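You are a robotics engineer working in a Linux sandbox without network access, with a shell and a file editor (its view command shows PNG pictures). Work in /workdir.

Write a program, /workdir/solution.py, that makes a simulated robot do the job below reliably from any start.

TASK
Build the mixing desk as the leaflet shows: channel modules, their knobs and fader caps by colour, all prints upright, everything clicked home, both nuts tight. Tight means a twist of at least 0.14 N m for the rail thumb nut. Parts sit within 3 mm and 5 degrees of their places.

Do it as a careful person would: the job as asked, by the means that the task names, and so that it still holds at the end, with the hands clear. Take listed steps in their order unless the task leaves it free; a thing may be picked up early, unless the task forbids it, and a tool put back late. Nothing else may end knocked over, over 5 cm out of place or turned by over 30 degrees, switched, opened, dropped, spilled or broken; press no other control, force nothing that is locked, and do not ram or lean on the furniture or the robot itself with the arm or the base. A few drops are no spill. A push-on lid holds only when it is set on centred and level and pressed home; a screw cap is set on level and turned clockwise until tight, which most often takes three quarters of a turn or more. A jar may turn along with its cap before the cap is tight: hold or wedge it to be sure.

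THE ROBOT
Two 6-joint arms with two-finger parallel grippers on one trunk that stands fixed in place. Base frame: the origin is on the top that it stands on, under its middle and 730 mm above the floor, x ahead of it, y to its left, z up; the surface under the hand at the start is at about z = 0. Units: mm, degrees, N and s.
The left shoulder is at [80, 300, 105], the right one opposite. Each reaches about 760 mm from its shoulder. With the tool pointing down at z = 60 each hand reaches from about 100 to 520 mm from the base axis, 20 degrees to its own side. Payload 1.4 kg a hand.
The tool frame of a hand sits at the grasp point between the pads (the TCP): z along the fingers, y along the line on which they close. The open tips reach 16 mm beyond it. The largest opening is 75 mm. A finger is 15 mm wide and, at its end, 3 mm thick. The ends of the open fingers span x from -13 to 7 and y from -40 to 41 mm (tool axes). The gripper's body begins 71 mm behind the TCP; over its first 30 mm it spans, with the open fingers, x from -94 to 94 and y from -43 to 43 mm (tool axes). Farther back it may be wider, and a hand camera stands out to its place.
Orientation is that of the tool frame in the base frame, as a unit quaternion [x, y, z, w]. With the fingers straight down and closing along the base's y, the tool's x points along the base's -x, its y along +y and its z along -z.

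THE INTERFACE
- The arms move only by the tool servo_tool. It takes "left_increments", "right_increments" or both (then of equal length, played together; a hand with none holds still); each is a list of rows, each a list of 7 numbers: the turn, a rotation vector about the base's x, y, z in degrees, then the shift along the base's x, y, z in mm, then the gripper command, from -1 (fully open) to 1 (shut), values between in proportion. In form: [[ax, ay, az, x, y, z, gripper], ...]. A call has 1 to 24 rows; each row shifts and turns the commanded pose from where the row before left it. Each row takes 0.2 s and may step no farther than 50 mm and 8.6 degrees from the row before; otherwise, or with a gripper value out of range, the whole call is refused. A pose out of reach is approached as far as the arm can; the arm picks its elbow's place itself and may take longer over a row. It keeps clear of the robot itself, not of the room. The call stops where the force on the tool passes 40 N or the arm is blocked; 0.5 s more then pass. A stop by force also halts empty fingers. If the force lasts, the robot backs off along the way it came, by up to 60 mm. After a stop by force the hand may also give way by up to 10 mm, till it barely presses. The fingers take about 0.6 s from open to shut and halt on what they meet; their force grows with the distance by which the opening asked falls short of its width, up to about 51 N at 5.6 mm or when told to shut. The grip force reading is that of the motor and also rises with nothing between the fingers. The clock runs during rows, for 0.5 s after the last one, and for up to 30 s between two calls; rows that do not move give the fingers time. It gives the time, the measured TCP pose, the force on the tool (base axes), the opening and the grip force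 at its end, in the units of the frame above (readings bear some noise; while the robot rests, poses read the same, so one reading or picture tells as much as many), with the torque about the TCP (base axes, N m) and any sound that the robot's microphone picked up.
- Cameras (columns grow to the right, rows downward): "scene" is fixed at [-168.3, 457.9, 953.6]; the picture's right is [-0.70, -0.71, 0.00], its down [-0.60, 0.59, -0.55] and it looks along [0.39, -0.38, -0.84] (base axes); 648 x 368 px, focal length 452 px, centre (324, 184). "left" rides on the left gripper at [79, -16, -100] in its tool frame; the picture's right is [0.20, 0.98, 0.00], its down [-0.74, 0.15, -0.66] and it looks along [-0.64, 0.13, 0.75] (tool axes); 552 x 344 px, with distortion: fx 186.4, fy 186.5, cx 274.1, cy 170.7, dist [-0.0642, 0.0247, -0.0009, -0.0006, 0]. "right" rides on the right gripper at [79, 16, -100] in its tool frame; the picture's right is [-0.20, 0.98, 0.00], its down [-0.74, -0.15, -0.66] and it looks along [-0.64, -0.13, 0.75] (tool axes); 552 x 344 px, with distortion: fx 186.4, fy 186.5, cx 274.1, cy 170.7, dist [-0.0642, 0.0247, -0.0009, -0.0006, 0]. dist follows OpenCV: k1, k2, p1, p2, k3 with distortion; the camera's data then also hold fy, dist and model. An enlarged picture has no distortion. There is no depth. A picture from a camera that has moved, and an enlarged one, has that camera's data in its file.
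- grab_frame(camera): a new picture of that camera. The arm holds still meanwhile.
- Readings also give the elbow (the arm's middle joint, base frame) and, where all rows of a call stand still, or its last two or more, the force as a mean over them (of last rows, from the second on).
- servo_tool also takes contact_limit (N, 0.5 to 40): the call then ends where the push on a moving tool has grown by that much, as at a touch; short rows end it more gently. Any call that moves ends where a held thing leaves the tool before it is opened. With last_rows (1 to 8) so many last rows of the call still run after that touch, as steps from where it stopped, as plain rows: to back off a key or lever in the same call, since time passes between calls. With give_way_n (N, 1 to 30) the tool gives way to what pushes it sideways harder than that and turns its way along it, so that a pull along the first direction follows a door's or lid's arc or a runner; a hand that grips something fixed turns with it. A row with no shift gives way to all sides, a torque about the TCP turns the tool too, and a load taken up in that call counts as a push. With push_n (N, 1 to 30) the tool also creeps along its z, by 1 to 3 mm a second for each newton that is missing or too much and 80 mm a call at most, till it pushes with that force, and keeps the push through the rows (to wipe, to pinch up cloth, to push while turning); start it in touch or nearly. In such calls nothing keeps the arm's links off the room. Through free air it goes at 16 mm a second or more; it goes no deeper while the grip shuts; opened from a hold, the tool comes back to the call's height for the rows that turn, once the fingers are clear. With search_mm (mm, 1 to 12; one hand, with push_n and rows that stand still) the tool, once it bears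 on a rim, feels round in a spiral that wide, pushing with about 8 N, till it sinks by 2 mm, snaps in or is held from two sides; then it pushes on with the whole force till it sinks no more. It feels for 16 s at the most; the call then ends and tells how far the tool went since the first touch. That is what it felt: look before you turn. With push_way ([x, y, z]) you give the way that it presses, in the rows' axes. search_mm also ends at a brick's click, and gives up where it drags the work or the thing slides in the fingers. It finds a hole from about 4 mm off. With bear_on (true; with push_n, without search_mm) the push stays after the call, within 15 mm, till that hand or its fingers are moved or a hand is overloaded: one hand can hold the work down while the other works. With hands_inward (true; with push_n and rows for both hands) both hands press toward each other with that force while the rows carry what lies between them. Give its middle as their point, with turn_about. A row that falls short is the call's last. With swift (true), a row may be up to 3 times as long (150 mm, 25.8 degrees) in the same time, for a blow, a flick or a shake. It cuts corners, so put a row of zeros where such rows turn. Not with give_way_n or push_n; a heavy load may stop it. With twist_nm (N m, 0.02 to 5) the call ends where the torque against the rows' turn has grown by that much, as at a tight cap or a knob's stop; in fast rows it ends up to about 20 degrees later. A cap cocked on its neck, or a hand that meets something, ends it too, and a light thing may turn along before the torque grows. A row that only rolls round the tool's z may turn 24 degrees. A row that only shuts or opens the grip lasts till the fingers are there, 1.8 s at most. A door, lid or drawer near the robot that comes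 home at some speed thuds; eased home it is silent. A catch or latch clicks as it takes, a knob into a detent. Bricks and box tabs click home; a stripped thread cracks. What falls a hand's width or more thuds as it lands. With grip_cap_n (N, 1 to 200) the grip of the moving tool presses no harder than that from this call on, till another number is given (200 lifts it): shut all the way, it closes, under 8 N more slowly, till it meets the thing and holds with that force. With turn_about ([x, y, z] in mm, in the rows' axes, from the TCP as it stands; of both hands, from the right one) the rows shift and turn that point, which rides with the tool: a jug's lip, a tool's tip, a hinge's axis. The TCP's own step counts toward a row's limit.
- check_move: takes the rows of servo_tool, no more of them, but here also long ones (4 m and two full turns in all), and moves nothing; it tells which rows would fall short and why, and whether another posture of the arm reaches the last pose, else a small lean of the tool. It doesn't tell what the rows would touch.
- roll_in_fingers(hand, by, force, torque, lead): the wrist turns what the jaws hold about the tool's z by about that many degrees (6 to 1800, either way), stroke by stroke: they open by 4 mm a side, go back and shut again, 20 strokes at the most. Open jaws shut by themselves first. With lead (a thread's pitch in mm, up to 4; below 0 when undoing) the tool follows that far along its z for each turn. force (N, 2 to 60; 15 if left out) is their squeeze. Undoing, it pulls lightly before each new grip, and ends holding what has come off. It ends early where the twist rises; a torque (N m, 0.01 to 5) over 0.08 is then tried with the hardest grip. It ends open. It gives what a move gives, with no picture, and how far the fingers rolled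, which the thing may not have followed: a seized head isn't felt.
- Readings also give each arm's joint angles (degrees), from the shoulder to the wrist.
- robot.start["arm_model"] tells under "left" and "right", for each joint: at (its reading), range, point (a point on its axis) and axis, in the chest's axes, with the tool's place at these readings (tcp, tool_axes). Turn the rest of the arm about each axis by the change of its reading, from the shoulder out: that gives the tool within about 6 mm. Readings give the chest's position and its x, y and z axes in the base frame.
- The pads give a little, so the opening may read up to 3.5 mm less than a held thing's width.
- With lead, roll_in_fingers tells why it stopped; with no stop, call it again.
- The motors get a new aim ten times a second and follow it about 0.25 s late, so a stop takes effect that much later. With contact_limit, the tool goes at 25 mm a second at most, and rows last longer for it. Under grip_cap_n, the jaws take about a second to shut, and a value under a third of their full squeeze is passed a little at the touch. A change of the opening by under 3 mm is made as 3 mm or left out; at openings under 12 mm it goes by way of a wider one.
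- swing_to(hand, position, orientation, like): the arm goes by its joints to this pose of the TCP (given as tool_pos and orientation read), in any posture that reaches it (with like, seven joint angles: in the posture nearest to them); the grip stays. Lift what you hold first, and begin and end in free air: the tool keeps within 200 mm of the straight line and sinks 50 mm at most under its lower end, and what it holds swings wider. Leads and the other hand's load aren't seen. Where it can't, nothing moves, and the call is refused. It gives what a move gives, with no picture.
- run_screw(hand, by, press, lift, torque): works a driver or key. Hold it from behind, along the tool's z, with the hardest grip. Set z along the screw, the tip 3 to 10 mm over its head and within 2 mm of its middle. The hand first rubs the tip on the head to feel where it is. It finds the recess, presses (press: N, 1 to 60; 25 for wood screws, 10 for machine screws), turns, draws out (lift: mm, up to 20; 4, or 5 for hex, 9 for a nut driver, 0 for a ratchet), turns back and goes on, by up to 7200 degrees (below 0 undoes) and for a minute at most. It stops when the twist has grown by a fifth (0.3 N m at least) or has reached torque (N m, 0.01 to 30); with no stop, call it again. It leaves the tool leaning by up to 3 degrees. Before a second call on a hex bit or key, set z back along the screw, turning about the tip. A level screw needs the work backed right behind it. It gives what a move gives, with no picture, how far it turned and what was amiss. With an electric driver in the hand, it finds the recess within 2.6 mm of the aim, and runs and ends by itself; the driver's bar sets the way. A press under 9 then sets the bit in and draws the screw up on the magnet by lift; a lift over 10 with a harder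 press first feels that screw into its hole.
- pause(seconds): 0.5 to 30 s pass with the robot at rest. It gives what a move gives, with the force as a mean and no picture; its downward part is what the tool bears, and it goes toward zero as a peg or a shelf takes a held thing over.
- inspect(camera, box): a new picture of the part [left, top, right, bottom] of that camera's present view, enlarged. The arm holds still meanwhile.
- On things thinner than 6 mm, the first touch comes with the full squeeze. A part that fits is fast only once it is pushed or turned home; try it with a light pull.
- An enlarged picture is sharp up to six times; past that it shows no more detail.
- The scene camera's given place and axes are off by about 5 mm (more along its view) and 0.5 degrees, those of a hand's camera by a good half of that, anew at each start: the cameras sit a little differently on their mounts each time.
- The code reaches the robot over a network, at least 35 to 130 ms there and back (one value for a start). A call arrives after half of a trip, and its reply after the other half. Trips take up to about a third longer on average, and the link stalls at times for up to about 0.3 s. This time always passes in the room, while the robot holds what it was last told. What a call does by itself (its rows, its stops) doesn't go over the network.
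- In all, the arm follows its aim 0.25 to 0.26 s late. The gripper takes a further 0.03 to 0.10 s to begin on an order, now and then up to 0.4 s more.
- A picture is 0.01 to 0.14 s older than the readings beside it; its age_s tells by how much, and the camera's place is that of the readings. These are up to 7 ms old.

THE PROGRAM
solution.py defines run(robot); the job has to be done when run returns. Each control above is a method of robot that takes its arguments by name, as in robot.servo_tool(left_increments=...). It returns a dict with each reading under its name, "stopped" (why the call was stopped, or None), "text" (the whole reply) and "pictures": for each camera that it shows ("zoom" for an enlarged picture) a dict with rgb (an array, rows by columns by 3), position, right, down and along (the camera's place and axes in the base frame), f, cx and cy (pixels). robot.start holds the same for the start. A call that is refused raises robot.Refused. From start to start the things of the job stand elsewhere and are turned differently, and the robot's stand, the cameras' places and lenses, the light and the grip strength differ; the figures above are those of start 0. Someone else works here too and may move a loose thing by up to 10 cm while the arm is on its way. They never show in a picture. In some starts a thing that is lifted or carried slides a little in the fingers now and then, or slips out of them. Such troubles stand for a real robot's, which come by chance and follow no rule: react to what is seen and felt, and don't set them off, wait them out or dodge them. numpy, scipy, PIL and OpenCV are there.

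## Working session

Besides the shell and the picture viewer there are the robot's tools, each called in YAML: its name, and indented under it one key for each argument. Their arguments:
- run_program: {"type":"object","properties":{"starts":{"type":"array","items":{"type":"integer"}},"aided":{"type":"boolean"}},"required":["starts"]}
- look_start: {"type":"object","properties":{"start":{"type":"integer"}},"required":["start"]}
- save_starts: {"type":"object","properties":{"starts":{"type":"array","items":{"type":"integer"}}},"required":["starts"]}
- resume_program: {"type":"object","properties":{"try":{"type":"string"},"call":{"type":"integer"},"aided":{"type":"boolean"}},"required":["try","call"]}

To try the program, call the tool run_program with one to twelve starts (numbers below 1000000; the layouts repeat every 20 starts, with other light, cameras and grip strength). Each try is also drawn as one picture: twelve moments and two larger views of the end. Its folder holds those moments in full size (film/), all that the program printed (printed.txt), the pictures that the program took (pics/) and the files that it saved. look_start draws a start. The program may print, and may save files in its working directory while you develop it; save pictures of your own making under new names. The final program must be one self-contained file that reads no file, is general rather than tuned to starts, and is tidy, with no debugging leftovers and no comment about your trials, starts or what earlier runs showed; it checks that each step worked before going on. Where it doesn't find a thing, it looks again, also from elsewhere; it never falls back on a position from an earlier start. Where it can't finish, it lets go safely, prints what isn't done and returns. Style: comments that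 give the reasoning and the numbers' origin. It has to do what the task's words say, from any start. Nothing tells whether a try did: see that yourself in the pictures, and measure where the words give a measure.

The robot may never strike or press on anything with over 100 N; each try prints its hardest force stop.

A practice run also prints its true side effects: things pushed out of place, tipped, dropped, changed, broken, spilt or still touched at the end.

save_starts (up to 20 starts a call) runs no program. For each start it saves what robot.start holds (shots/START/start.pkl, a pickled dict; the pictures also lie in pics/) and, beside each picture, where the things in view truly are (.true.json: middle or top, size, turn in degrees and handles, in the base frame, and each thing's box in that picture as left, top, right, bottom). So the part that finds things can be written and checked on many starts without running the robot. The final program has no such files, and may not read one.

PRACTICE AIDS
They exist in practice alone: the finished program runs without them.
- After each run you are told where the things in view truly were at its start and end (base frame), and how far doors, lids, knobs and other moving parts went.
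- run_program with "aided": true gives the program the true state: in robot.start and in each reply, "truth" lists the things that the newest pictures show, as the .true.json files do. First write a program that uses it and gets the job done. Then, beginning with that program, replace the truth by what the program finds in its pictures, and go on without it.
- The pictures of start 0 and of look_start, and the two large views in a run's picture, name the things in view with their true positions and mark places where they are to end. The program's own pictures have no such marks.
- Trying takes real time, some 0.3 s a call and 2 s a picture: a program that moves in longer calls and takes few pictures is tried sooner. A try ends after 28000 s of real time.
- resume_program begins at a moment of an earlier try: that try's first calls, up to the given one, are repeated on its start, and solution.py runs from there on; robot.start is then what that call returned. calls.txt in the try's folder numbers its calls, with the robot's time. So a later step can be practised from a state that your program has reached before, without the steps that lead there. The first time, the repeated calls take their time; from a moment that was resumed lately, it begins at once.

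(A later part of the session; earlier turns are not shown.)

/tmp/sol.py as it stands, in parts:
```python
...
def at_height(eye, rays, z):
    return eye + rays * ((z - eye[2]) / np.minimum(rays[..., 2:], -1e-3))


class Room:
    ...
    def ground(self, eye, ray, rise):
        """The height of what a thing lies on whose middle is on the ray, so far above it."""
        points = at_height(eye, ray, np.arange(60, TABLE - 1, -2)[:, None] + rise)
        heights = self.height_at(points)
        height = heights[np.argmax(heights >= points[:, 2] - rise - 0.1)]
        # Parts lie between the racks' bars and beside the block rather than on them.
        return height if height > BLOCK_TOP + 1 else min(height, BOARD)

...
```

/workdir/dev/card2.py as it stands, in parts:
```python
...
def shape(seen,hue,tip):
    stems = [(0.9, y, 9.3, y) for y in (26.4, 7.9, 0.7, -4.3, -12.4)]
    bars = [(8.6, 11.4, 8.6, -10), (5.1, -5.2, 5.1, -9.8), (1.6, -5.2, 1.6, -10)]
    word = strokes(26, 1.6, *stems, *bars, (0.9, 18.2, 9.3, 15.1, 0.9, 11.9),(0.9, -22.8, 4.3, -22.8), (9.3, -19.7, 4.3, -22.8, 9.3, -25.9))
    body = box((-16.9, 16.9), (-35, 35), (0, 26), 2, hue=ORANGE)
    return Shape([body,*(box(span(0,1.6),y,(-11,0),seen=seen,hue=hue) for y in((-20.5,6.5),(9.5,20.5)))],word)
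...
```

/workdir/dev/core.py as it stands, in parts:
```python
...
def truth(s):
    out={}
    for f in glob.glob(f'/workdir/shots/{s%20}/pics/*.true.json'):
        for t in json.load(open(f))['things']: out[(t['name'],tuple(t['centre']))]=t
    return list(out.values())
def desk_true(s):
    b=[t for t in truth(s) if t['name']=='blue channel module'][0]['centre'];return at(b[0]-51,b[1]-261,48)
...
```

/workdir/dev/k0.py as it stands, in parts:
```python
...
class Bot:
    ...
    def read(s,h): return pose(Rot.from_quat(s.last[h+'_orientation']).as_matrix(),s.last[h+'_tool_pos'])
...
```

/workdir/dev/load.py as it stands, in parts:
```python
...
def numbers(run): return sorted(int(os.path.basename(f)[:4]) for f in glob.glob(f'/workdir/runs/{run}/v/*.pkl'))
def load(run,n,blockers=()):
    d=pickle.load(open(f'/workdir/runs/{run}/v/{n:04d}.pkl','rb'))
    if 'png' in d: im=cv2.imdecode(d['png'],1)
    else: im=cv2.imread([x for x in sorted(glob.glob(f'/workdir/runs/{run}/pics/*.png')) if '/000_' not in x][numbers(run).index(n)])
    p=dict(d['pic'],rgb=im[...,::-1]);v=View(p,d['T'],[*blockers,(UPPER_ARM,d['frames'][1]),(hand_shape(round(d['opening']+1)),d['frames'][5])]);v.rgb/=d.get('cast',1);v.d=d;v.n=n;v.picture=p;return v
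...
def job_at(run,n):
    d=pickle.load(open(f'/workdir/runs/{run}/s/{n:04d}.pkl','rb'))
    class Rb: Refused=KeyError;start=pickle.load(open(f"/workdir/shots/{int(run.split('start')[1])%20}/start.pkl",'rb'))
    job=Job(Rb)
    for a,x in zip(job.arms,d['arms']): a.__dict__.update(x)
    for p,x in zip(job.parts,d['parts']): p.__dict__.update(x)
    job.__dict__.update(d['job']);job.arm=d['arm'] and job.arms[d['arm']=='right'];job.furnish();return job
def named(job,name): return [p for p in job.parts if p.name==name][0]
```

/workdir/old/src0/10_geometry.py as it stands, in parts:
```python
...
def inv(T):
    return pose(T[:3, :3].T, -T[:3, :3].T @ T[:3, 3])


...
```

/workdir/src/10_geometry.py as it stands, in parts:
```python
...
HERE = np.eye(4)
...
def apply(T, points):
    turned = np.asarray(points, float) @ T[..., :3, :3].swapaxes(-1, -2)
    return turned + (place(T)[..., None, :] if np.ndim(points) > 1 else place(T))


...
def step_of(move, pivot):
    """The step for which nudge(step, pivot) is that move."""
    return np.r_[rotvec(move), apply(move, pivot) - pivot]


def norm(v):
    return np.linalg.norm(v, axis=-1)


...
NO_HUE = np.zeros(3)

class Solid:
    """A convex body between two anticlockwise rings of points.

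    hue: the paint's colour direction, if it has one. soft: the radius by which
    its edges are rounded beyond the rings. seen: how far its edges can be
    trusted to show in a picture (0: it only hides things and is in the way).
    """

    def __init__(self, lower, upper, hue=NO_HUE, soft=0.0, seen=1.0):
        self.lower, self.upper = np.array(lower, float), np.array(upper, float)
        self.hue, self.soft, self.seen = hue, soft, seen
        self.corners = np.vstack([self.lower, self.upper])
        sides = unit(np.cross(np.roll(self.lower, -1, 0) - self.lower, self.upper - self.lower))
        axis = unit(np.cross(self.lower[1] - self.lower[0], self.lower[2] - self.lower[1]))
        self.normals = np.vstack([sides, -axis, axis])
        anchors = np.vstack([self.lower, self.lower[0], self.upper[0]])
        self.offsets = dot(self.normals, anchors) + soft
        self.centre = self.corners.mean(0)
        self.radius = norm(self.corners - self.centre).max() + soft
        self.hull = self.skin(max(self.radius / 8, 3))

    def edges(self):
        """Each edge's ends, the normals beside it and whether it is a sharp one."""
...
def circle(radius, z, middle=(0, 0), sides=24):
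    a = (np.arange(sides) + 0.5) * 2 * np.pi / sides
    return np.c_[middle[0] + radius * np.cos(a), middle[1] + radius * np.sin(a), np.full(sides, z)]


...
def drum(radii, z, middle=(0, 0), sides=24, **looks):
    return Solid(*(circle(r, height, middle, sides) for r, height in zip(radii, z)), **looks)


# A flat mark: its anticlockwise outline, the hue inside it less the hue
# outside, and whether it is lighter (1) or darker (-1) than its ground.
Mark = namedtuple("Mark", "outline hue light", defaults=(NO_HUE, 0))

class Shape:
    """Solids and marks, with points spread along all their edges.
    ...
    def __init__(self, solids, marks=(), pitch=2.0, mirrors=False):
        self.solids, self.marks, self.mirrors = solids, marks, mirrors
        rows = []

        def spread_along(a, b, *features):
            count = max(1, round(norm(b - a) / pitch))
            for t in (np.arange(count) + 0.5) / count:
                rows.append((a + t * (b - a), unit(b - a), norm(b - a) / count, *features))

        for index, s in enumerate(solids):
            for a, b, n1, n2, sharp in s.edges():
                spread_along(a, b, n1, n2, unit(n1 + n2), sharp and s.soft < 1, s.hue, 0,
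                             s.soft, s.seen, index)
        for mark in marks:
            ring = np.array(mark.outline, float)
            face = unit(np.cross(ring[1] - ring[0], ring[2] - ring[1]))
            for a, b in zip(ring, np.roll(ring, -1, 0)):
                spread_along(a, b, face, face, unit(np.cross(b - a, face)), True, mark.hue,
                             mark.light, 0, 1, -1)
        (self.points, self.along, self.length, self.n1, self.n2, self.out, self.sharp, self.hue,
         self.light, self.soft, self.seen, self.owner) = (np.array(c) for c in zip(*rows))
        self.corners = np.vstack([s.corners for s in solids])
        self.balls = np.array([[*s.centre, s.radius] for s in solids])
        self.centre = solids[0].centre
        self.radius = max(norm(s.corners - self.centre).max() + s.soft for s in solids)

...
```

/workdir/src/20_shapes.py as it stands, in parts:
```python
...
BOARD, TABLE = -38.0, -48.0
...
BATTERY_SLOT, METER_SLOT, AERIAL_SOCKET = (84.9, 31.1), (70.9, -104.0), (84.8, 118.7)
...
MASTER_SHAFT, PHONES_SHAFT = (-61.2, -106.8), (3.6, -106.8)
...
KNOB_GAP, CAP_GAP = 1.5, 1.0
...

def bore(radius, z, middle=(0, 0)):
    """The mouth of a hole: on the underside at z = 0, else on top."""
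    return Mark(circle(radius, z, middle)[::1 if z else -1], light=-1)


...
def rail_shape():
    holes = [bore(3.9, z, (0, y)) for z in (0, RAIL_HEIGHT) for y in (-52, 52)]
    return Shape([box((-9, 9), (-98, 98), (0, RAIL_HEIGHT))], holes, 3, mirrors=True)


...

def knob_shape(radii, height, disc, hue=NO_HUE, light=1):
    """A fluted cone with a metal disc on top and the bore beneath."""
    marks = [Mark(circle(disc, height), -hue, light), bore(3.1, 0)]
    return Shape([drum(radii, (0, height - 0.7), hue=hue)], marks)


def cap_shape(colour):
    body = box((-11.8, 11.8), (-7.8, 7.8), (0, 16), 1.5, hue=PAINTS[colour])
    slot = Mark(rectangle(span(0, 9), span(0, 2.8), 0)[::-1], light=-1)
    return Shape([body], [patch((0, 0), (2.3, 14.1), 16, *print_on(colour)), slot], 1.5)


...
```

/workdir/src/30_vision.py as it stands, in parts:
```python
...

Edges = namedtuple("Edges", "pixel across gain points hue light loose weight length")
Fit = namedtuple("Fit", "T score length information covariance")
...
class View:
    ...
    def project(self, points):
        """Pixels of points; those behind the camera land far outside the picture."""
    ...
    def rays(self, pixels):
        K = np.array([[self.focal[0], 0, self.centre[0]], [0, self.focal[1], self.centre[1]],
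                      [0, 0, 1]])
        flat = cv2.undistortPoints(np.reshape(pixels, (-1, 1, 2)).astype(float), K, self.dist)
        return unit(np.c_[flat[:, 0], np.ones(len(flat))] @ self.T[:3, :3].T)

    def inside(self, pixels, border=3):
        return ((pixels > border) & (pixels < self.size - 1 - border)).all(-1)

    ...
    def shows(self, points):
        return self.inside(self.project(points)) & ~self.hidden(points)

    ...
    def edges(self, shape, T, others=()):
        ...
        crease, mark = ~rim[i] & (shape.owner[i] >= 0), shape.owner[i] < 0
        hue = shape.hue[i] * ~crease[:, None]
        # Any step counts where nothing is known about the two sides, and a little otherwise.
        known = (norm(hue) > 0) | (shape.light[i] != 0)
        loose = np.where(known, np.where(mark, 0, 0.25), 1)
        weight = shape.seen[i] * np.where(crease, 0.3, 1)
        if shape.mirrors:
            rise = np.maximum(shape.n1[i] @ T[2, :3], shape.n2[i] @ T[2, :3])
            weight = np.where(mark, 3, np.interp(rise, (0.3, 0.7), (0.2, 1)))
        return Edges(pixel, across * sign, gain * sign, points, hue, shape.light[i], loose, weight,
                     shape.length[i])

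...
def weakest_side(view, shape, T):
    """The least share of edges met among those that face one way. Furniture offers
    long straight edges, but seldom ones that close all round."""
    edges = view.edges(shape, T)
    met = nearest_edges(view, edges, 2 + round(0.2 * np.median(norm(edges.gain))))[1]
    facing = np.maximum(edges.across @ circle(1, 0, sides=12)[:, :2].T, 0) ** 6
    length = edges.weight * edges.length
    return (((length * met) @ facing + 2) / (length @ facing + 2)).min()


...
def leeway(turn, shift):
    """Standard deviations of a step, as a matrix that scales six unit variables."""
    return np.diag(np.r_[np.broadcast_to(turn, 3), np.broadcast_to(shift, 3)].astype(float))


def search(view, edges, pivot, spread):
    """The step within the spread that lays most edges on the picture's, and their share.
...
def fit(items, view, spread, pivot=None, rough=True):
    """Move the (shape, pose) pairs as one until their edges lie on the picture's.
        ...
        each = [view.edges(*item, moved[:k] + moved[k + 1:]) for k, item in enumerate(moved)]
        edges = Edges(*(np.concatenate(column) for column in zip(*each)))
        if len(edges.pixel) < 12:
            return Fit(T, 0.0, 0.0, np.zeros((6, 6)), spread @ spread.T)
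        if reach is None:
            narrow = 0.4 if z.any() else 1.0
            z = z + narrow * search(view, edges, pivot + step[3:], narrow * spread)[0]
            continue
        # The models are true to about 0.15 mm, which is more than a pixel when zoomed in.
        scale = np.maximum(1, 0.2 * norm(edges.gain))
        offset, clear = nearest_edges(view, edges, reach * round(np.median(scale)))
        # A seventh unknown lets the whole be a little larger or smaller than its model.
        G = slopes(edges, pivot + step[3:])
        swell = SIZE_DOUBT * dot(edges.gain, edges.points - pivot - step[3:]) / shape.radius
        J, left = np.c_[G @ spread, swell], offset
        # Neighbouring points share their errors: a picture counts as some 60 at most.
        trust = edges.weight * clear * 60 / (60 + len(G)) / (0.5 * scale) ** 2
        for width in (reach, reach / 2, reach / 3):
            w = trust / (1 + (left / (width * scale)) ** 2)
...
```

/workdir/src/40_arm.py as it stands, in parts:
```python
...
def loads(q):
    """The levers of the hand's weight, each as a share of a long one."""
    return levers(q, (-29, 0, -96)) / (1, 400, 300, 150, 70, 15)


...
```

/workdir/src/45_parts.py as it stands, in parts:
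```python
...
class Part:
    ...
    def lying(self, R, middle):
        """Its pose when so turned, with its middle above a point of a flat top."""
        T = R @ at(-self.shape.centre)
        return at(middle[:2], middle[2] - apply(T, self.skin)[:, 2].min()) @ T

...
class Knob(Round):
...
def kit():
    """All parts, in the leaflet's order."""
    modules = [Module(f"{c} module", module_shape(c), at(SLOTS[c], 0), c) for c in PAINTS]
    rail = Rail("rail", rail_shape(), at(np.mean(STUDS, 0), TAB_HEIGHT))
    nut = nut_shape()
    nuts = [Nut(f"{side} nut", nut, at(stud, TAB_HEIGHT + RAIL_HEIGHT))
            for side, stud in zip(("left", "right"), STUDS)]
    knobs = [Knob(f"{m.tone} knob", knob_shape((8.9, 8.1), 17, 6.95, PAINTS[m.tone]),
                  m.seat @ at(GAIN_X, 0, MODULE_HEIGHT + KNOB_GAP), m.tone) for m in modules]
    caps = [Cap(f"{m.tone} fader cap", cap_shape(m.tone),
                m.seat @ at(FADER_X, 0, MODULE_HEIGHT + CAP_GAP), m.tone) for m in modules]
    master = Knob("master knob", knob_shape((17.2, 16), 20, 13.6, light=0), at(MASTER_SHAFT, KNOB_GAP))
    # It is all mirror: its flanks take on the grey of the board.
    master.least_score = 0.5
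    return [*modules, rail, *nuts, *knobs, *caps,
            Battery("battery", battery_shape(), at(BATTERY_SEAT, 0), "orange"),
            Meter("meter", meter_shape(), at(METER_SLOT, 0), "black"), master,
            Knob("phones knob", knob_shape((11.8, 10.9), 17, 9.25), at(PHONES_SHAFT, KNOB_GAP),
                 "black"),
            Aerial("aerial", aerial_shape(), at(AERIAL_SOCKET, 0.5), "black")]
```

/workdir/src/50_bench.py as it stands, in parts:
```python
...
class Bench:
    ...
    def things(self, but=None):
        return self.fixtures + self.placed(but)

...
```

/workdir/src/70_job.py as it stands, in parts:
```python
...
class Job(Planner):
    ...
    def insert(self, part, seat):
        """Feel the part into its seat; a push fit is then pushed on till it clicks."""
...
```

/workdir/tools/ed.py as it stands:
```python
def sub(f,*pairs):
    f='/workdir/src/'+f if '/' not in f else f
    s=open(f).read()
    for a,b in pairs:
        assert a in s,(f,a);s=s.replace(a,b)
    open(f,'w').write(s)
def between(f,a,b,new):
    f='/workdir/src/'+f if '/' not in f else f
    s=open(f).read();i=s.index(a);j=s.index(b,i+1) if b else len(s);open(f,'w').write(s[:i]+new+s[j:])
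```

```bash
cd /workdir; cp -r src bak_028; cat > /tmp/e1.py <<'E'
from ed import *
sub('10_geometry.py',
('''    trusted to show in a picture (0: it only hides things and is in the way).
    """

    def __init__(self, lower, upper, hue=NO_HUE, soft=0.0, seen=1.0):
        self.lower, self.upper = np.array(lower, float), np.array(upper, float)
        self.hue, self.soft, self.seen = hue, soft, seen
''','''    trusted to show in a picture (0: it only hides things and is in the way).
    rough: how far they may stray from the model.
    """

    def __init__(self, lower, upper, hue=NO_HUE, soft=0.0, seen=1.0, rough=ROUGH):
        self.lower, self.upper = np.array(lower, float), np.array(upper, float)
        self.hue, self.soft, self.seen, self.rough = hue, soft, seen, rough
'''),
('''class Solid:''','''# The models are true to about 0.2 mm, which is more than a pixel when zoomed in.
ROUGH = 0.2


class Solid:'''),
('''# A flat mark: its anticlockwise outline, the hue inside it less the hue
# outside, and whether it is lighter (1) or darker (-1) than its ground.
Mark = namedtuple("Mark", "outline hue light", defaults=(NO_HUE, 0))''',
'''# A flat mark: its anticlockwise outline, the hue inside it less the hue outside,
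# whether it is lighter (1) or darker (-1) than its ground, and how well it shows.
Mark = namedtuple("Mark", "outline hue light seen", defaults=(NO_HUE, 0, 1))'''),
("s.soft, s.seen, index)","s.soft, s.seen, s.rough, index)"),
("mark.light, 0, 1, -1)","mark.light, 0, mark.seen, ROUGH, -1)"),
('''self.light, self.soft, self.seen, self.owner) = (np.array(c) for c in zip(*rows))''','''self.light, self.soft, self.seen, self.rough, self.owner) = map(np.array, zip(*rows))'''))
sub('20_shapes.py',
('''def bore(radius, z, middle=(0, 0)):''','''def bore(radius, z, middle=(0, 0), seen=1):'''),
('''[::1 if z else -1], light=-1)''','''[::1 if z else -1], light=-1, seen=seen)'''),
('''bore(3.9, z, (0, y))''','''bore(3.9, z, (0, y), seen=3)'''),
('''def knob_shape(radii, height, disc, hue=NO_HUE, light=1):''','''def knob_shape(radii, height, disc, hue=NO_HUE):'''),
('''-hue, light), bore(3.1, 0)]''','''-hue, 1), bore(3.1, 0)]'''),
('''def cap_shape''','''def master_shape():
    """All metal, with flutes 1 mm deep. Its disc is lost in any glare."""
    marks = [Mark(circle(13.6, 20), seen=0.15), bore(3.1, 0)]
    return Shape([drum((17.2, 16), (0, 19.3), rough=0.5)], marks, mirrors=True)


def cap_shape'''))
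sub('30_vision.py',
('loose weight length")','loose weight length rough")'),
('''            weight = np.where(mark, 3, np.interp(rise, (0.3, 0.7), (0.2, 1)))''','''            weight = np.where(mark, weight, np.interp(rise, (0.3, 0.7), (0.2, 1)))'''),
('''                     shape.length[i])''','''                     shape.length[i], shape.rough[i] * norm(gain))'''),
('''round(0.2 * np.median(norm(edges.gain))))[1]''','''round(np.median(edges.rough)))[1]'''),
('''        # The models are true to about 0.15 mm, which is more than a pixel when zoomed in.
        scale = np.maximum(1, 0.2 * norm(edges.gain))
''','''        scale = np.maximum(1, edges.rough)
'''))
sub('45_parts.py',('''knob_shape((17.2, 16), 20, 13.6, light=0)''','master_shape()'))
E
PYTHONPATH=tools python /tmp/e1.py
cat > /tmp/m2.py <<'E'
import sys;sys.path.insert(0,'/workdir/dev')
from load import *
def ms(seen,rough,mirrors,r=(17.2,16)): return Shape([drum(r,(0,19.3),rough=rough)],[Mark(circle(13.6,20),seen=seen),bore(3.1,0)],mirrors=mirrors)
V=[ms(1,.2,False),ms(.15,.2,True),ms(.15,.35,True),ms(.15,.5,True),ms(.15,.5,False),ms(.4,.5,True)]
for s in (81,83,84,86,88,89,91,93,94,95,97,98):
    run=f'028_start{s}';sn=sorted(glob.glob(f'/workdir/runs/{run}/s/*.pkl'))[0];job=job_at(run,int(sn[-8:-4]));p=named(job,'master knob');R=[];F=[];k=0
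    for n in numbers(run):
        if n<48 or len(R)>=10: continue
        d=pickle.load(open(f'/workdir/runs/{run}/v/{n:04d}.pkl','rb'))
        if d['pic']['f']<400: continue
        v=load(run,n,job.fixtures);tr=[t for t in d['truth'] or [] if t['name']=='master knob']
        P=apply(inv(desk_true(s)),tr[0]['centre']) if tr else None
        if tr and P[2]<-20 and v.shows(P[None])[0] and v.inside(v.project(P),80):
            T=p.lying(HERE,np.r_[P[:2],BOARD]);T=fit([(V[3],T)],v,leeway(3,4)).T
            R.append([fit([(S,T)],v,leeway(2,2)).score for S in V])
        elif not tr and len(F)<12:
            c=at_height(v.eye,v.rays(v.size/2)[0],-28);T=p.lying(HERE,np.r_[c[:2],BOARD]);f=[fit([(S,T)],v,leeway(8,5)) for S in V]
            if f[0].length>100: F.append([x.score for x in f])
    print(s,len(R),'med',np.median(R,0),'min',np.min(R,0),'false max',np.max(F,0))
E
python /tmp/m2.py
```

```text
numpy/_core/fromnumeric.py:3860: RuntimeWarning: Mean of empty slice.
  return _methods._mean(a, axis=axis, dtype=dtype,
numpy/_core/_methods.py:144: RuntimeWarning: invalid value encountered in scalar divide
  ret = ret.dtype.type(ret / rcount)
Traceback (most recent call last):
  File "/tmp/m2.py", line 19, in <module>
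    print(s,len(R),'med',np.median(R,0),'min',np.min(R,0),'false max',np.max(F,0))
                                              ~~~~~~^^^^^
ValueError: zero-size array to reduction operation minimum which has no identity
```

```bash
cd /workdir; python - <<'E'
import pickle,glob
for s in (81,83):
  for f in sorted(glob.glob(f'runs/028_start{s}/v/*.pkl'))[20:60:12]:
    d=pickle.load(open(f,'rb'));print(f,d['truth'] and [(t['name'],t['centre']) for t in d['truth']][:5])
E
ls runs/028_start81 | head -20
```

```text
runs/028_start81/v/0052.pkl [('module clamp rail', [145.0, -44.0, 10.0]), ('red channel module', [429.0, 246.0, 34.0]), ('red channel knob', [228.0, -273.0, 19.0]), ('red fader cap', [199.0, 68.0, 14.0]), ('green channel module', [429.0, 307.0, 34.0])]
runs/028_start81/v/0065.pkl [('module clamp rail', [145.0, -44.0, 10.0]), ('red channel module', [429.0, 246.0, 34.0]), ('red channel knob', [228.0, -273.0, 19.0]), ('red fader cap', [199.0, 68.0, 14.0]), ('green channel module', [429.0, 307.0, 34.0])]
runs/028_start81/v/0081.pkl [('module clamp rail', [145.0, -44.0, 10.0]), ('red channel module', [429.0, 246.0, 34.0]), ('red channel knob', [228.0, -273.0, 19.0]), ('red fader cap', [199.0, 68.0, 14.0]), ('green channel module', [429.0, 307.0, 34.0])]
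runs/028_start81/v/0094.pkl [('module clamp rail', [145.0, -44.0, 10.0]), ('red channel module', [429.0, 246.0, 34.0]), ('red channel knob', [228.0, -273.0, 19.0]), ('red fader cap', [199.0, 68.0, 14.0]), ('green channel module', [429.0, 307.0, 34.0])]
runs/028_start83/v/0051.pkl [('module clamp rail', [139.0, -91.0, 10.0]), ('red channel module', [429.0, 246.0, 34.0]), ('red channel knob', [273.0, -313.0, 19.0]), ('red fader cap', [271.0, 114.0, 18.0]), ('green channel module', [406.0, 335.0, 26.0])]
runs/028_start83/v/0068.pkl [('module clamp rail', [139.0, -91.0, 10.0]), ('red channel module', [429.0, 246.0, 34.0]), ('red channel knob', [273.0, -313.0, 19.0]), ('red fader cap', [271.0, 114.0, 18.0]), ('green channel module', [406.0, 335.0, 26.0])]
runs/028_start83/v/0081.pkl [('module clamp rail', [139.0, -91.0, 10.0]), ('red channel module', [429.0, 246.0, 34.0]), ('red channel knob', [273.0, -313.0, 19.0]), ('red fader cap', [271.0, 114.0, 18.0]), ('green channel module', [406.0, 335.0, 26.0])]
runs/028_start83/v/0096.pkl [('module clamp rail', [139.0, -91.0, 10.0]), ('red channel module', [429.0, 246.0, 34.0]), ('red channel knob', [273.0, -313.0, 19.0]), ('red fader cap', [271.0, 114.0, 18.0]), ('green channel module', [406.0, 335.0, 26.0])]
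calls.txt
film
film.png
loads.pkl
log.txt
pics
printed.txt
s
solution.py
trail.pkl
v
```

```bash
cd /workdir; cat > /tmp/m2.py <<'E'
import sys;sys.path.insert(0,'/workdir/dev')
from load import *
def ms(seen,rough,mirrors,r=(17.2,16)): return Shape([drum(r,(0,19.3),rough=rough)],[Mark(circle(13.6,20),seen=seen),bore(3.1,0)],mirrors=mirrors)
V=[ms(1,.2,False),ms(.15,.2,True),ms(.15,.35,True),ms(.15,.5,True),ms(.15,.5,False),ms(.4,.5,True)]
for s in (81,83,84,86,88,89,91,93,94,95,97,98):
    run=f'028_start{s}';sn=sorted(glob.glob(f'/workdir/runs/{run}/s/*.pkl'))[0];job=job_at(run,int(sn[-8:-4]));p=named(job,'master knob');R=[];F=[];P=None
    for n in numbers(run):
        d=pickle.load(open(f'/workdir/runs/{run}/v/{n:04d}.pkl','rb'))
        tr=[t for t in d['truth'] or [] if t['name']=='master knob']
        if tr: P=apply(inv(desk_true(s)),tr[0]['centre'])
        if n<48 or len(R)>=10 or P is None or P[2]>-20 or d['pic']['f']<400: continue
        v=load(run,n,job.fixtures)
        if v.shows(P[None])[0] and v.inside(v.project(P),80):
            T=p.lying(HERE,np.r_[P[:2],BOARD]);T=fit([(V[3],T)],v,leeway(3,4)).T
            R.append([fit([(S,T)],v,leeway(2,2)).score for S in V])
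        elif not v.inside(v.project(P),-80) and len(F)<16:
            c=at_height(v.eye,v.rays(v.size/2)[0],-28);T=p.lying(HERE,np.r_[c[:2],BOARD]);f=[fit([(S,T)],v,leeway(8,5)) for S in V]
            if f[0].length>100: F.append([x.score for x in f])
    print(s,len(R),'med',np.median(R,0),'min',np.min(R,0),'false max',np.max(F,0))
E
python /tmp/m2.py
```

```text
numpy/_core/fromnumeric.py:3860: RuntimeWarning: Mean of empty slice.
  return _methods._mean(a, axis=axis, dtype=dtype,
numpy/_core/_methods.py:144: RuntimeWarning: invalid value encountered in scalar divide
  ret = ret.dtype.type(ret / rcount)
Traceback (most recent call last):
  File "/tmp/m2.py", line 19, in <module>
    print(s,len(R),'med',np.median(R,0),'min',np.min(R,0),'false max',np.max(F,0))
                                              ~~~~~~^^^^^
ValueError: zero-size array to reduction operation minimum which has no identity
```

```bash
cd /workdir; python - <<'E'
import pickle,glob
N=set()
for f in sorted(glob.glob(f'runs/028_start81/v/*.pkl'))[:60]:
    d=pickle.load(open(f,'rb'));N|={t['name'] for t in d['truth'] or []}
print(N)
E
```

```text
{'green fader cap', 'red channel module', 'yellow channel module', 'level meter module', 'blue channel module', 'plug-in battery pack', 'green channel module', 'blue channel knob', 'yellow channel knob', 'yellow fader cap', 'module clamp rail', 'blue fader cap', 'red channel knob', 'rail thumb nut', 'green channel knob', 'red fader cap'}
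```

```bash
cd /workdir; python - <<'E'
import sys;sys.path.insert(0,'/workdir/dev')
from core import *
print({t['name'] for s in range(20) for t in truth(s)})
N={}
for f in sorted(glob.glob(f'runs/028_start81/v/*.pkl')):
    d=pickle.load(open(f,'rb'))
    for t in d['truth'] or []: N.setdefault(t['name'],f[-8:-4])
print(N)
E
```

```text
{'module clamp rail', 'green channel module', 'yellow fader cap', 'green fader cap', 'blue channel module', 'yellow channel knob', 'stub aerial', 'rail thumb nut', 'headphone level knob', 'plug-in battery pack', 'red channel module', 'yellow channel module', 'level meter module', 'red fader cap', 'red channel knob', 'green channel knob', 'blue channel knob', 'blue fader cap'}
{'module clamp rail': '0004', 'red channel module': '0004', 'red channel knob': '0004', 'red fader cap': '0004', 'green channel module': '0004', 'yellow channel module': '0004', 'green channel knob': '0004', 'green fader cap': '0004', 'yellow fader cap': '0004', 'blue channel module': '0004', 'blue channel knob': '0004', 'blue fader cap': '0004', 'yellow channel knob': '0004', 'rail thumb nut': '0004', 'level meter module': '0004', 'plug-in battery pack': '0078'}
```

```bash
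cd /workdir; cat > /tmp/m2.py <<'E'
import sys,re;sys.path.insert(0,'/workdir/dev')
from load import *
def ms(seen,rough,mirrors,r=(17.2,16)): return Shape([drum(r,(0,19.3),rough=rough)],[Mark(circle(13.6,20),seen=seen),bore(3.1,0)],mirrors=mirrors)
V=[ms(1,.2,False),ms(.15,.2,True),ms(.15,.35,True),ms(.15,.5,True),ms(.15,.5,False),ms(.4,.5,True)]
for s in (81,83,84,86,88,89,91,93,94,95,97,98):
    run=f'028_start{s}';sn=sorted(glob.glob(f'/workdir/runs/{run}/s/*.pkl'))[0];job=job_at(run,int(sn[-8:-4]));p=named(job,'master knob');R=[];F=[]
    P=np.array(re.search(r'study master knob \d+ \w+ \[(.*?)\]',open(f'runs/{run}/log.txt').read())[1].split(),float)
    for n in numbers(run):
        if n<48 or len(R)>=10 or n>400: continue
        d=pickle.load(open(f'/workdir/runs/{run}/v/{n:04d}.pkl','rb'))
        if d['pic']['f']<400: continue
        v=load(run,n,job.fixtures)
        if v.shows(P[None])[0] and v.inside(v.project(P),80):
            T=p.lying(HERE,np.r_[P[:2],BOARD]);T=fit([(V[3],T)],v,leeway(3,4)).T
            R.append([fit([(S,T)],v,leeway(2,2)).score for S in V])
        elif not v.inside(v.project(P),-80) and len(F)<16:
            c=at_height(v.eye,v.rays(v.size/2)[0],-28);T=p.lying(HERE,np.r_[c[:2],BOARD]);f=[fit([(S,T)],v,leeway(8,5)) for S in V]
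            if f[0].length>100: F.append([x.score for x in f])
    print(s,len(R),'med',np.median(R,0),'min',np.min(R,0),'false max',np.max(F,0))
E
python /tmp/m2.py
```

```text
81 10 med [0.38 0.57 0.68 0.74 0.68 0.64] min [0.28 0.5  0.56 0.64 0.51 0.54] false max [0.39 0.47 0.47 0.52 0.47 0.5 ]
83 8 med [0.53 0.59 0.75 0.81 0.76 0.73] min [0.48 0.55 0.59 0.63 0.61 0.61] false max [0.32 0.33 0.39 0.42 0.47 0.4 ]
84 3 med [0.52 0.59 0.73 0.79 0.74 0.71] min [0.5  0.58 0.7  0.75 0.57 0.7 ] false max [0.3  0.43 0.42 0.49 0.54 0.38]
86 5 med [0.55 0.63 0.74 0.8  0.74 0.74] min [0.4  0.6  0.71 0.77 0.67 0.66] false max [0.33 0.36 0.36 0.4  0.45 0.39]
88 10 med [0.52 0.59 0.71 0.79 0.74 0.72] min [0.44 0.52 0.63 0.69 0.6  0.62] false max [0.2  0.27 0.36 0.41 0.37 0.39]
89 9 med [0.57 0.63 0.76 0.82 0.77 0.75] min [0.49 0.55 0.73 0.79 0.68 0.7 ] false max [0.43 0.47 0.47 0.5  0.58 0.47]
91 2 med [0.59 0.6  0.76 0.82 0.8  0.78] min [0.55 0.58 0.76 0.82 0.78 0.77] false max [0.43 0.47 0.47 0.47 0.47 0.54]
93 3 med [0.51 0.6  0.74 0.8  0.71 0.67] min [0.5  0.52 0.68 0.74 0.69 0.67] false max [0.3  0.33 0.37 0.44 0.39 0.42]
94 2 med [0.56 0.59 0.75 0.81 0.77 0.74] min [0.53 0.59 0.74 0.81 0.75 0.73] false max [0.48 0.47 0.47 0.48 0.51 0.45]
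95 4 med [0.6  0.67 0.76 0.82 0.75 0.77] min [0.57 0.61 0.71 0.76 0.68 0.72] false max [0.37 0.43 0.43 0.48 0.46 0.45]
97 10 med [0.52 0.63 0.74 0.79 0.73 0.72] min [0.4  0.5  0.64 0.69 0.63 0.63] false max [0.4  0.31 0.39 0.43 0.51 0.41]
98 5 med [0.62 0.67 0.75 0.82 0.8  0.72] min [0.5  0.59 0.69 0.75 0.7  0.69] false max [0.4  0.45 0.45 0.49 0.47 0.46]
```

```bash
cd /workdir; cat > /tmp/e1.py <<'E'
from ed import *
sub('45_parts.py',('''    master = Knob("master knob", master_shape(), at(MASTER_SHAFT, KNOB_GAP))
    # It is all mirror: its flanks take on the grey of the board.
    master.least_score = 0.5
''',''),
('''at(METER_SLOT, 0), "black"), master,
''','''at(METER_SLOT, 0), "black"),
            Knob("master knob", master_shape(), at(MASTER_SHAFT, KNOB_GAP)),
'''))
sub('20_shapes.py',('''"""All metal, with flutes 1 mm deep. Its disc is lost in any glare."""''','''"""All mirror, with flutes 1 mm deep. The rim of its disc is lost in any glare."""'''))
E
PYTHONPATH=tools python /tmp/e1.py; grep -n least_score src/*.py
cat > /tmp/m3.py <<'E'
import sys,re;sys.path.insert(0,'/workdir/dev')
from load import *
old=Shape([drum((17.2,16),(0,19.3))],[Mark(circle(13.6,20)),bore(3.1,0)])
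for s in (83,84,86,88,89,91,93,94,95,97,98):
    run=f'028_start{s}';f=open(f'runs/{run}/loads.pkl','rb');L=[]
    with contextlib.suppress(EOFError):
        while 1: L.append(pickle.load(f))
    L=[l for l in L if l[2]=='master knob']
    if not L: continue
    sn=sorted(glob.glob(f'/workdir/runs/{run}/s/*.pkl'))[-1];job=job_at(run,int(sn[-8:-4]));p=named(job,'master knob')
    _,n,_,held,doubt,tool=L[0];v=load(run,n,job.fixtures);axes=np.kron(np.eye(2),tool[:3,:3]);sp=axes@np.linalg.cholesky(doubt+FIRM**2)
    a,b=(fit([(S,tool@held)],v,sp) for S in (old,p.shape));c=apply(a.T,old.centre)
    print(s,'%.2f %.2f'%(a.score,b.score),'diff',step_of(b.T@inv(a.T),c).round(1),'sd',np.sqrt(np.diag(a.covariance)).round(1),np.sqrt(np.diag(b.covariance)).round(1))
E
python /tmp/m3.py
cat > /tmp/m4.py <<'E'
import sys,re;sys.path.insert(0,'/workdir/dev')
from load import *
def ks(p,r):
    q=copy.copy(p.shape);q.rough=np.where(q.owner>=0,r,.2);return q
for name in ('phones knob','red knob','yellow knob','left nut'):
  A=[];B=[]
  for s in (81,83,84,86,88,89,91,93,94,95,97,98):
    run=f'028_start{s}';sn=sorted(glob.glob(f'/workdir/runs/{run}/s/*.pkl'))[0];job=job_at(run,int(sn[-8:-4]));p=named(job,name);R=[];F=[]
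    if p.T is None: continue
    P=p.middle;V=[ks(p,r) for r in (.2,.3,.4)]
    for n in numbers(run):
        if n<48 or len(R)>=4 or n>int(sn[-8:-4]): continue
        d=pickle.load(open(f'/workdir/runs/{run}/v/{n:04d}.pkl','rb'))
        if d['pic']['f']<400: continue
        v=load(run,n,job.things(but=p))
        if v.shows(P[None])[0] and v.inside(v.project(P),80):
            T=fit([(V[1],p.T)],v,leeway(3,4)).T
            R.append([fit([(S,T)],v,leeway(2,2)).score for S in V])
        elif not v.inside(v.project(P),-80) and len(F)<8:
            c=at_height(v.eye,v.rays(v.size/2)[0],-28);T=p.lying(HERE,np.r_[c[:2],BOARD]);f=[fit([(S,T)],v,leeway(8,5)) for S in V]
            if f[0].length>50: F.append([x.score for x in f])
    A+=R;B+=F
  print(name,len(A),'med',np.median(A,0),'p10',np.percentile(A,10,0),'false p95',np.percentile(B,95,0),np.max(B,0))
E
python /tmp/m4.py
```

```text
src/45_parts.py:45:    holder, least_score, long, push, thread, slides = None, 0.62, False, 31, 0, 0
src/45_parts.py:100:        return (found.score > self.least_score
src/45_parts.py:105:        if self.tone not in TONES or found.score < self.least_score:
src/55_blobs.py:104:        if any(best.score > part.least_score + 0.1 for _, part, best in found):
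src/70_job.py:105:        if found.score < part.least_score - 0.15:
src/70_job.py:127:        if firm.score < max(slid.score - 0.08, part.least_score - 0.15):
src/70_job.py:231:        return (found.score > part.least_score - 0.15 and norm(off[:2]) < 2.5
83 0.58 0.78 diff [-0.6  1.7 -0.2  0.1  0.   0.2] sd [0.3 0.3 0.9 0.2 0.1 0.5] [0.9 0.8 1.  0.3 0.2 0.6]
84 0.57 0.75 diff [ 1.3  0.9  0.1 -0.1 -0.3  0.1] sd [0.3 0.3 0.9 0.1 0.3 0.5] [0.7 0.7 1.  0.2 0.4 0.6]
86 0.56 0.78 diff [ 2.5  0.5  0.1 -0.1 -0.2  0. ] sd [0.3 0.3 0.9 0.  0.4 0.5] [0.7 0.7 1.  0.1 0.5 0.6]
88 0.59 0.78 diff [ 1.6 -0.7  0.3 -0.2 -0.1  0.1] sd [0.3 0.3 0.9 0.3 0.2 0.5] [0.7 0.7 1.  0.4 0.3 0.6]
89 0.59 0.80 diff [-2.2  0.2 -0.   0.2 -0.1 -0.2] sd [0.3 0.3 0.9 0.1 0.3 0.5] [0.8 0.7 1.  0.2 0.5 0.6]
91 0.55 0.76 diff [ 1.7  0.8  0.2 -0.1 -0.2  0.3] sd [0.3 0.3 0.9 0.1 0.3 0.5] [0.7 0.7 1.  0.2 0.4 0.6]
93 0.57 0.77 diff [ 2.1  1.   0.   0.  -0.3  0.1] sd [0.3 0.3 0.9 0.  0.4 0.5] [0.7 0.7 1.  0.1 0.5 0.6]
94 0.56 0.74 diff [-1.3  1.6 -0.3  0.3 -0.1  0.2] sd [0.3 0.3 0.9 0.3 0.1 0.5] [0.8 0.8 1.  0.5 0.1 0.6]
97 0.61 0.76 diff [ 1.7 -1.1 -0.1 -0.1  0.1 -0. ] sd [0.3 0.2 0.9 0.3 0.2 0.5] [0.8 0.7 1.  0.4 0.3 0.6]
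98 0.60 0.77 diff [ 1.7 -0.4 -0.  -0.2 -0.2  0.2] sd [0.3 0.2 0.9 0.2 0.2 0.5] [0.8 0.7 1.  0.3 0.4 0.6]
phones knob 28 med [0.81 0.85 0.88] p10 [0.72 0.8  0.84] false p95 [0.37 0.37 0.4 ] [0.44 0.44 0.57]
red knob 16 med [0.88 0.91 0.93] p10 [0.82 0.85 0.88] false p95 [0.72 0.73 0.77] [0.89 0.88 0.88]
yellow knob 27 med [0.8  0.86 0.89] p10 [0.72 0.76 0.8 ] false p95 [0.78 0.8  0.85] [0.91 0.92 0.94]
left nut 35 med [0.83 0.86 0.87] p10 [0.75 0.79 0.82] false p95 [0.49 0.49 0.52] [0.83 0.83 0.88]
```

```bash
cd /workdir; grep -n "red fader\|PRINT\|SURVEY" runs/028_start97/log.txt | cut -c1-150 | head -40; python - <<'E'
import sys;sys.path.insert(0,'/workdir/dev')
from core import *
for s in range(20):
    D=inv(desk_true(s));print(s,[(t['name'].split()[0][0]+t['name'].split()[-1][0],*apply(D,t['centre']).astype(int).tolist(),t.get('tilt')) for t in truth(s) if 'cap' in t['name'] and 'red' in t['name']])
E
```

```text
1:[  118 c45] SURVEY 20 red module [0. 0. 0.]
25:[  303 c102] study red fader cap 102 True [-184.8  233.9  -38.7] tilt 28.1 ev [64. 40. 43. 42.]
303:[ 2011 c619] snapshot 619 red fader cap
304:[ 2011 c619] PRINT red fader cap: no hand can get at it
306:[ 2015 c622] snapshot 622 red fader cap
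307:[ 2015 c622] SURVEY 1 red fader cap [-184.8  233.9  -38.7]
308:[ 2035 c633] study red fader cap 633 True [-187.8  241.3  -39.7] tilt 25.8 ev [65. 33. 35. 34.]
309:[ 2035 c633] PRINT red fader cap: no hand can get at it
311:[ 2039 c636] snapshot 636 red fader cap
312:[ 2039 c636] SURVEY 1 red fader cap [-187.8  241.3  -39.7]
313:[ 2100 c664] study red fader cap 664 True [-189.   237.2  -36.3] tilt 24.6 ev [58. 28. 34. 29.]
314:[ 2111 c668] study red fader cap 668 True [-187.   238.5  -35.3] tilt 24.8 ev [124.  67.  73.  69.]
316:[ 2120 c672] PRINT red fader cap: no hand can get at it
318:[ 2125 c675] snapshot 675 red fader cap
319:[ 2125 c675] SURVEY 1 red fader cap [-187.   238.5  -35.3]
320:[ 2131 c678] study red fader cap 678 True [-190.5  241.6  -37.5] tilt 25.3 ev [41. 48. 43. 67.]
321:[ 2136 c680] study red fader cap 680 True [-187.1  236.1  -38.3] tilt 25.6 ev [ 80.  92.  84. 131.]
324:[ 2142 c684] PRINT red fader cap: no hand can get at it
326:[ 2147 c687] snapshot 687 red fader cap
327:[ 2147 c687] SURVEY 1 red fader cap [-187.1  236.1  -38.3]
328:[ 2152 c690] study red fader cap 690 True [-188.7  238.   -38.9] tilt 25.4 ev [41. 49. 42. 71.]
329:[ 2159 c692] study red fader cap 692 True [-187.3  237.2  -37.7] tilt 25.6 ev [ 81.  91.  82. 134.]
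331:[ 2162 c694] PRINT red fader cap: no hand can get at it
333:[ 2167 c697] snapshot 697 red fader cap
334:[ 2167 c697] SURVEY 1 red fader cap [-187.3  237.2  -37.7]
335:[ 2172 c700] study red fader cap 700 True [-190.1  241.8  -37.4] tilt 25.4 ev [42. 49. 41. 68.]
336:[ 2176 c702] study red fader cap 702 True [-187.4  236.2  -38.6] tilt 25.5 ev [ 85.  93.  82. 131.]
338:[ 2180 c704] PRINT red fader cap: no hand can get at it
340:[ 2186 c708] snapshot 708 red fader cap
341:[ 2186 c708] SURVEY 1 red fader cap [-187.4  236.2  -38.6]
342:[ 2192 c711] study red fader cap 711 True [-189.2  238.5  -38.8] tilt 25.4 ev [41. 50. 40. 72.]
343:[ 2197 c713] study red fader cap 713 True [-187.4  237.3  -36.9] tilt 25.5 ev [ 81.  91.  79. 135.]
345:[ 2199 c715] PRINT red fader cap: no hand can get at it
347:[ 2205 c718] snapshot 718 red fader cap
348:[ 2205 c718] SURVEY 1 red fader cap [-187.4  237.3  -36.9]
349:[ 2217 c724] study red fader cap 724 True [-188.2  238.7  -36.6] tilt 26.6 ev [67. 47. 45. 45.]
350:[ 2223 c726] study red fader cap 726 False [-188.2  238.7  -36.6] tilt 26.6 ev [67. 47. 45. 45.]
352:[ 2226 c728] SURVEY 1 red fader cap [-188.2  238.7  -36.6]
353:[ 2259 c747] study red fader cap 747 True [-187.5  234.9  -39.2] tilt 25.5 ev [67. 42. 45. 43.]
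354:[ 2260 c747] PRINT red fader cap: no hand can get at it
0 []
1 [('rc', -179, 144, -34, 42)]
2 [('rc', -147, 113, -30, 0)]
3 [('rc', -107, 190, -30, 0)]
4 [('rc', -185, 154, -40, 0)]
5 [('rc', -168, 178, -30, 0)]
6 [('rc', -189, 232, -40, 0)]
7 [('rc', -180, 137, -34, 37)]
8 [('rc', -167, 224, -30, 0)]
9 [('rc', -56, 184, -30, 0)]
10 [('rc', -117, 193, -30, 0)]
11 [('rc', -114, 194, -30, 0)]
12 [('rc', -135, 135, -30, 0)]
13 [('rc', -97, 205, -30, 0)]
14 [('rc', -74, 210, -30, 0)]
15 [('rc', -154, 161, -30, 0)]
16 [('rc', -154, 192, -30, 0)]
17 []
18 []
19 [('rc', -85, 200, -30, 0)]
```

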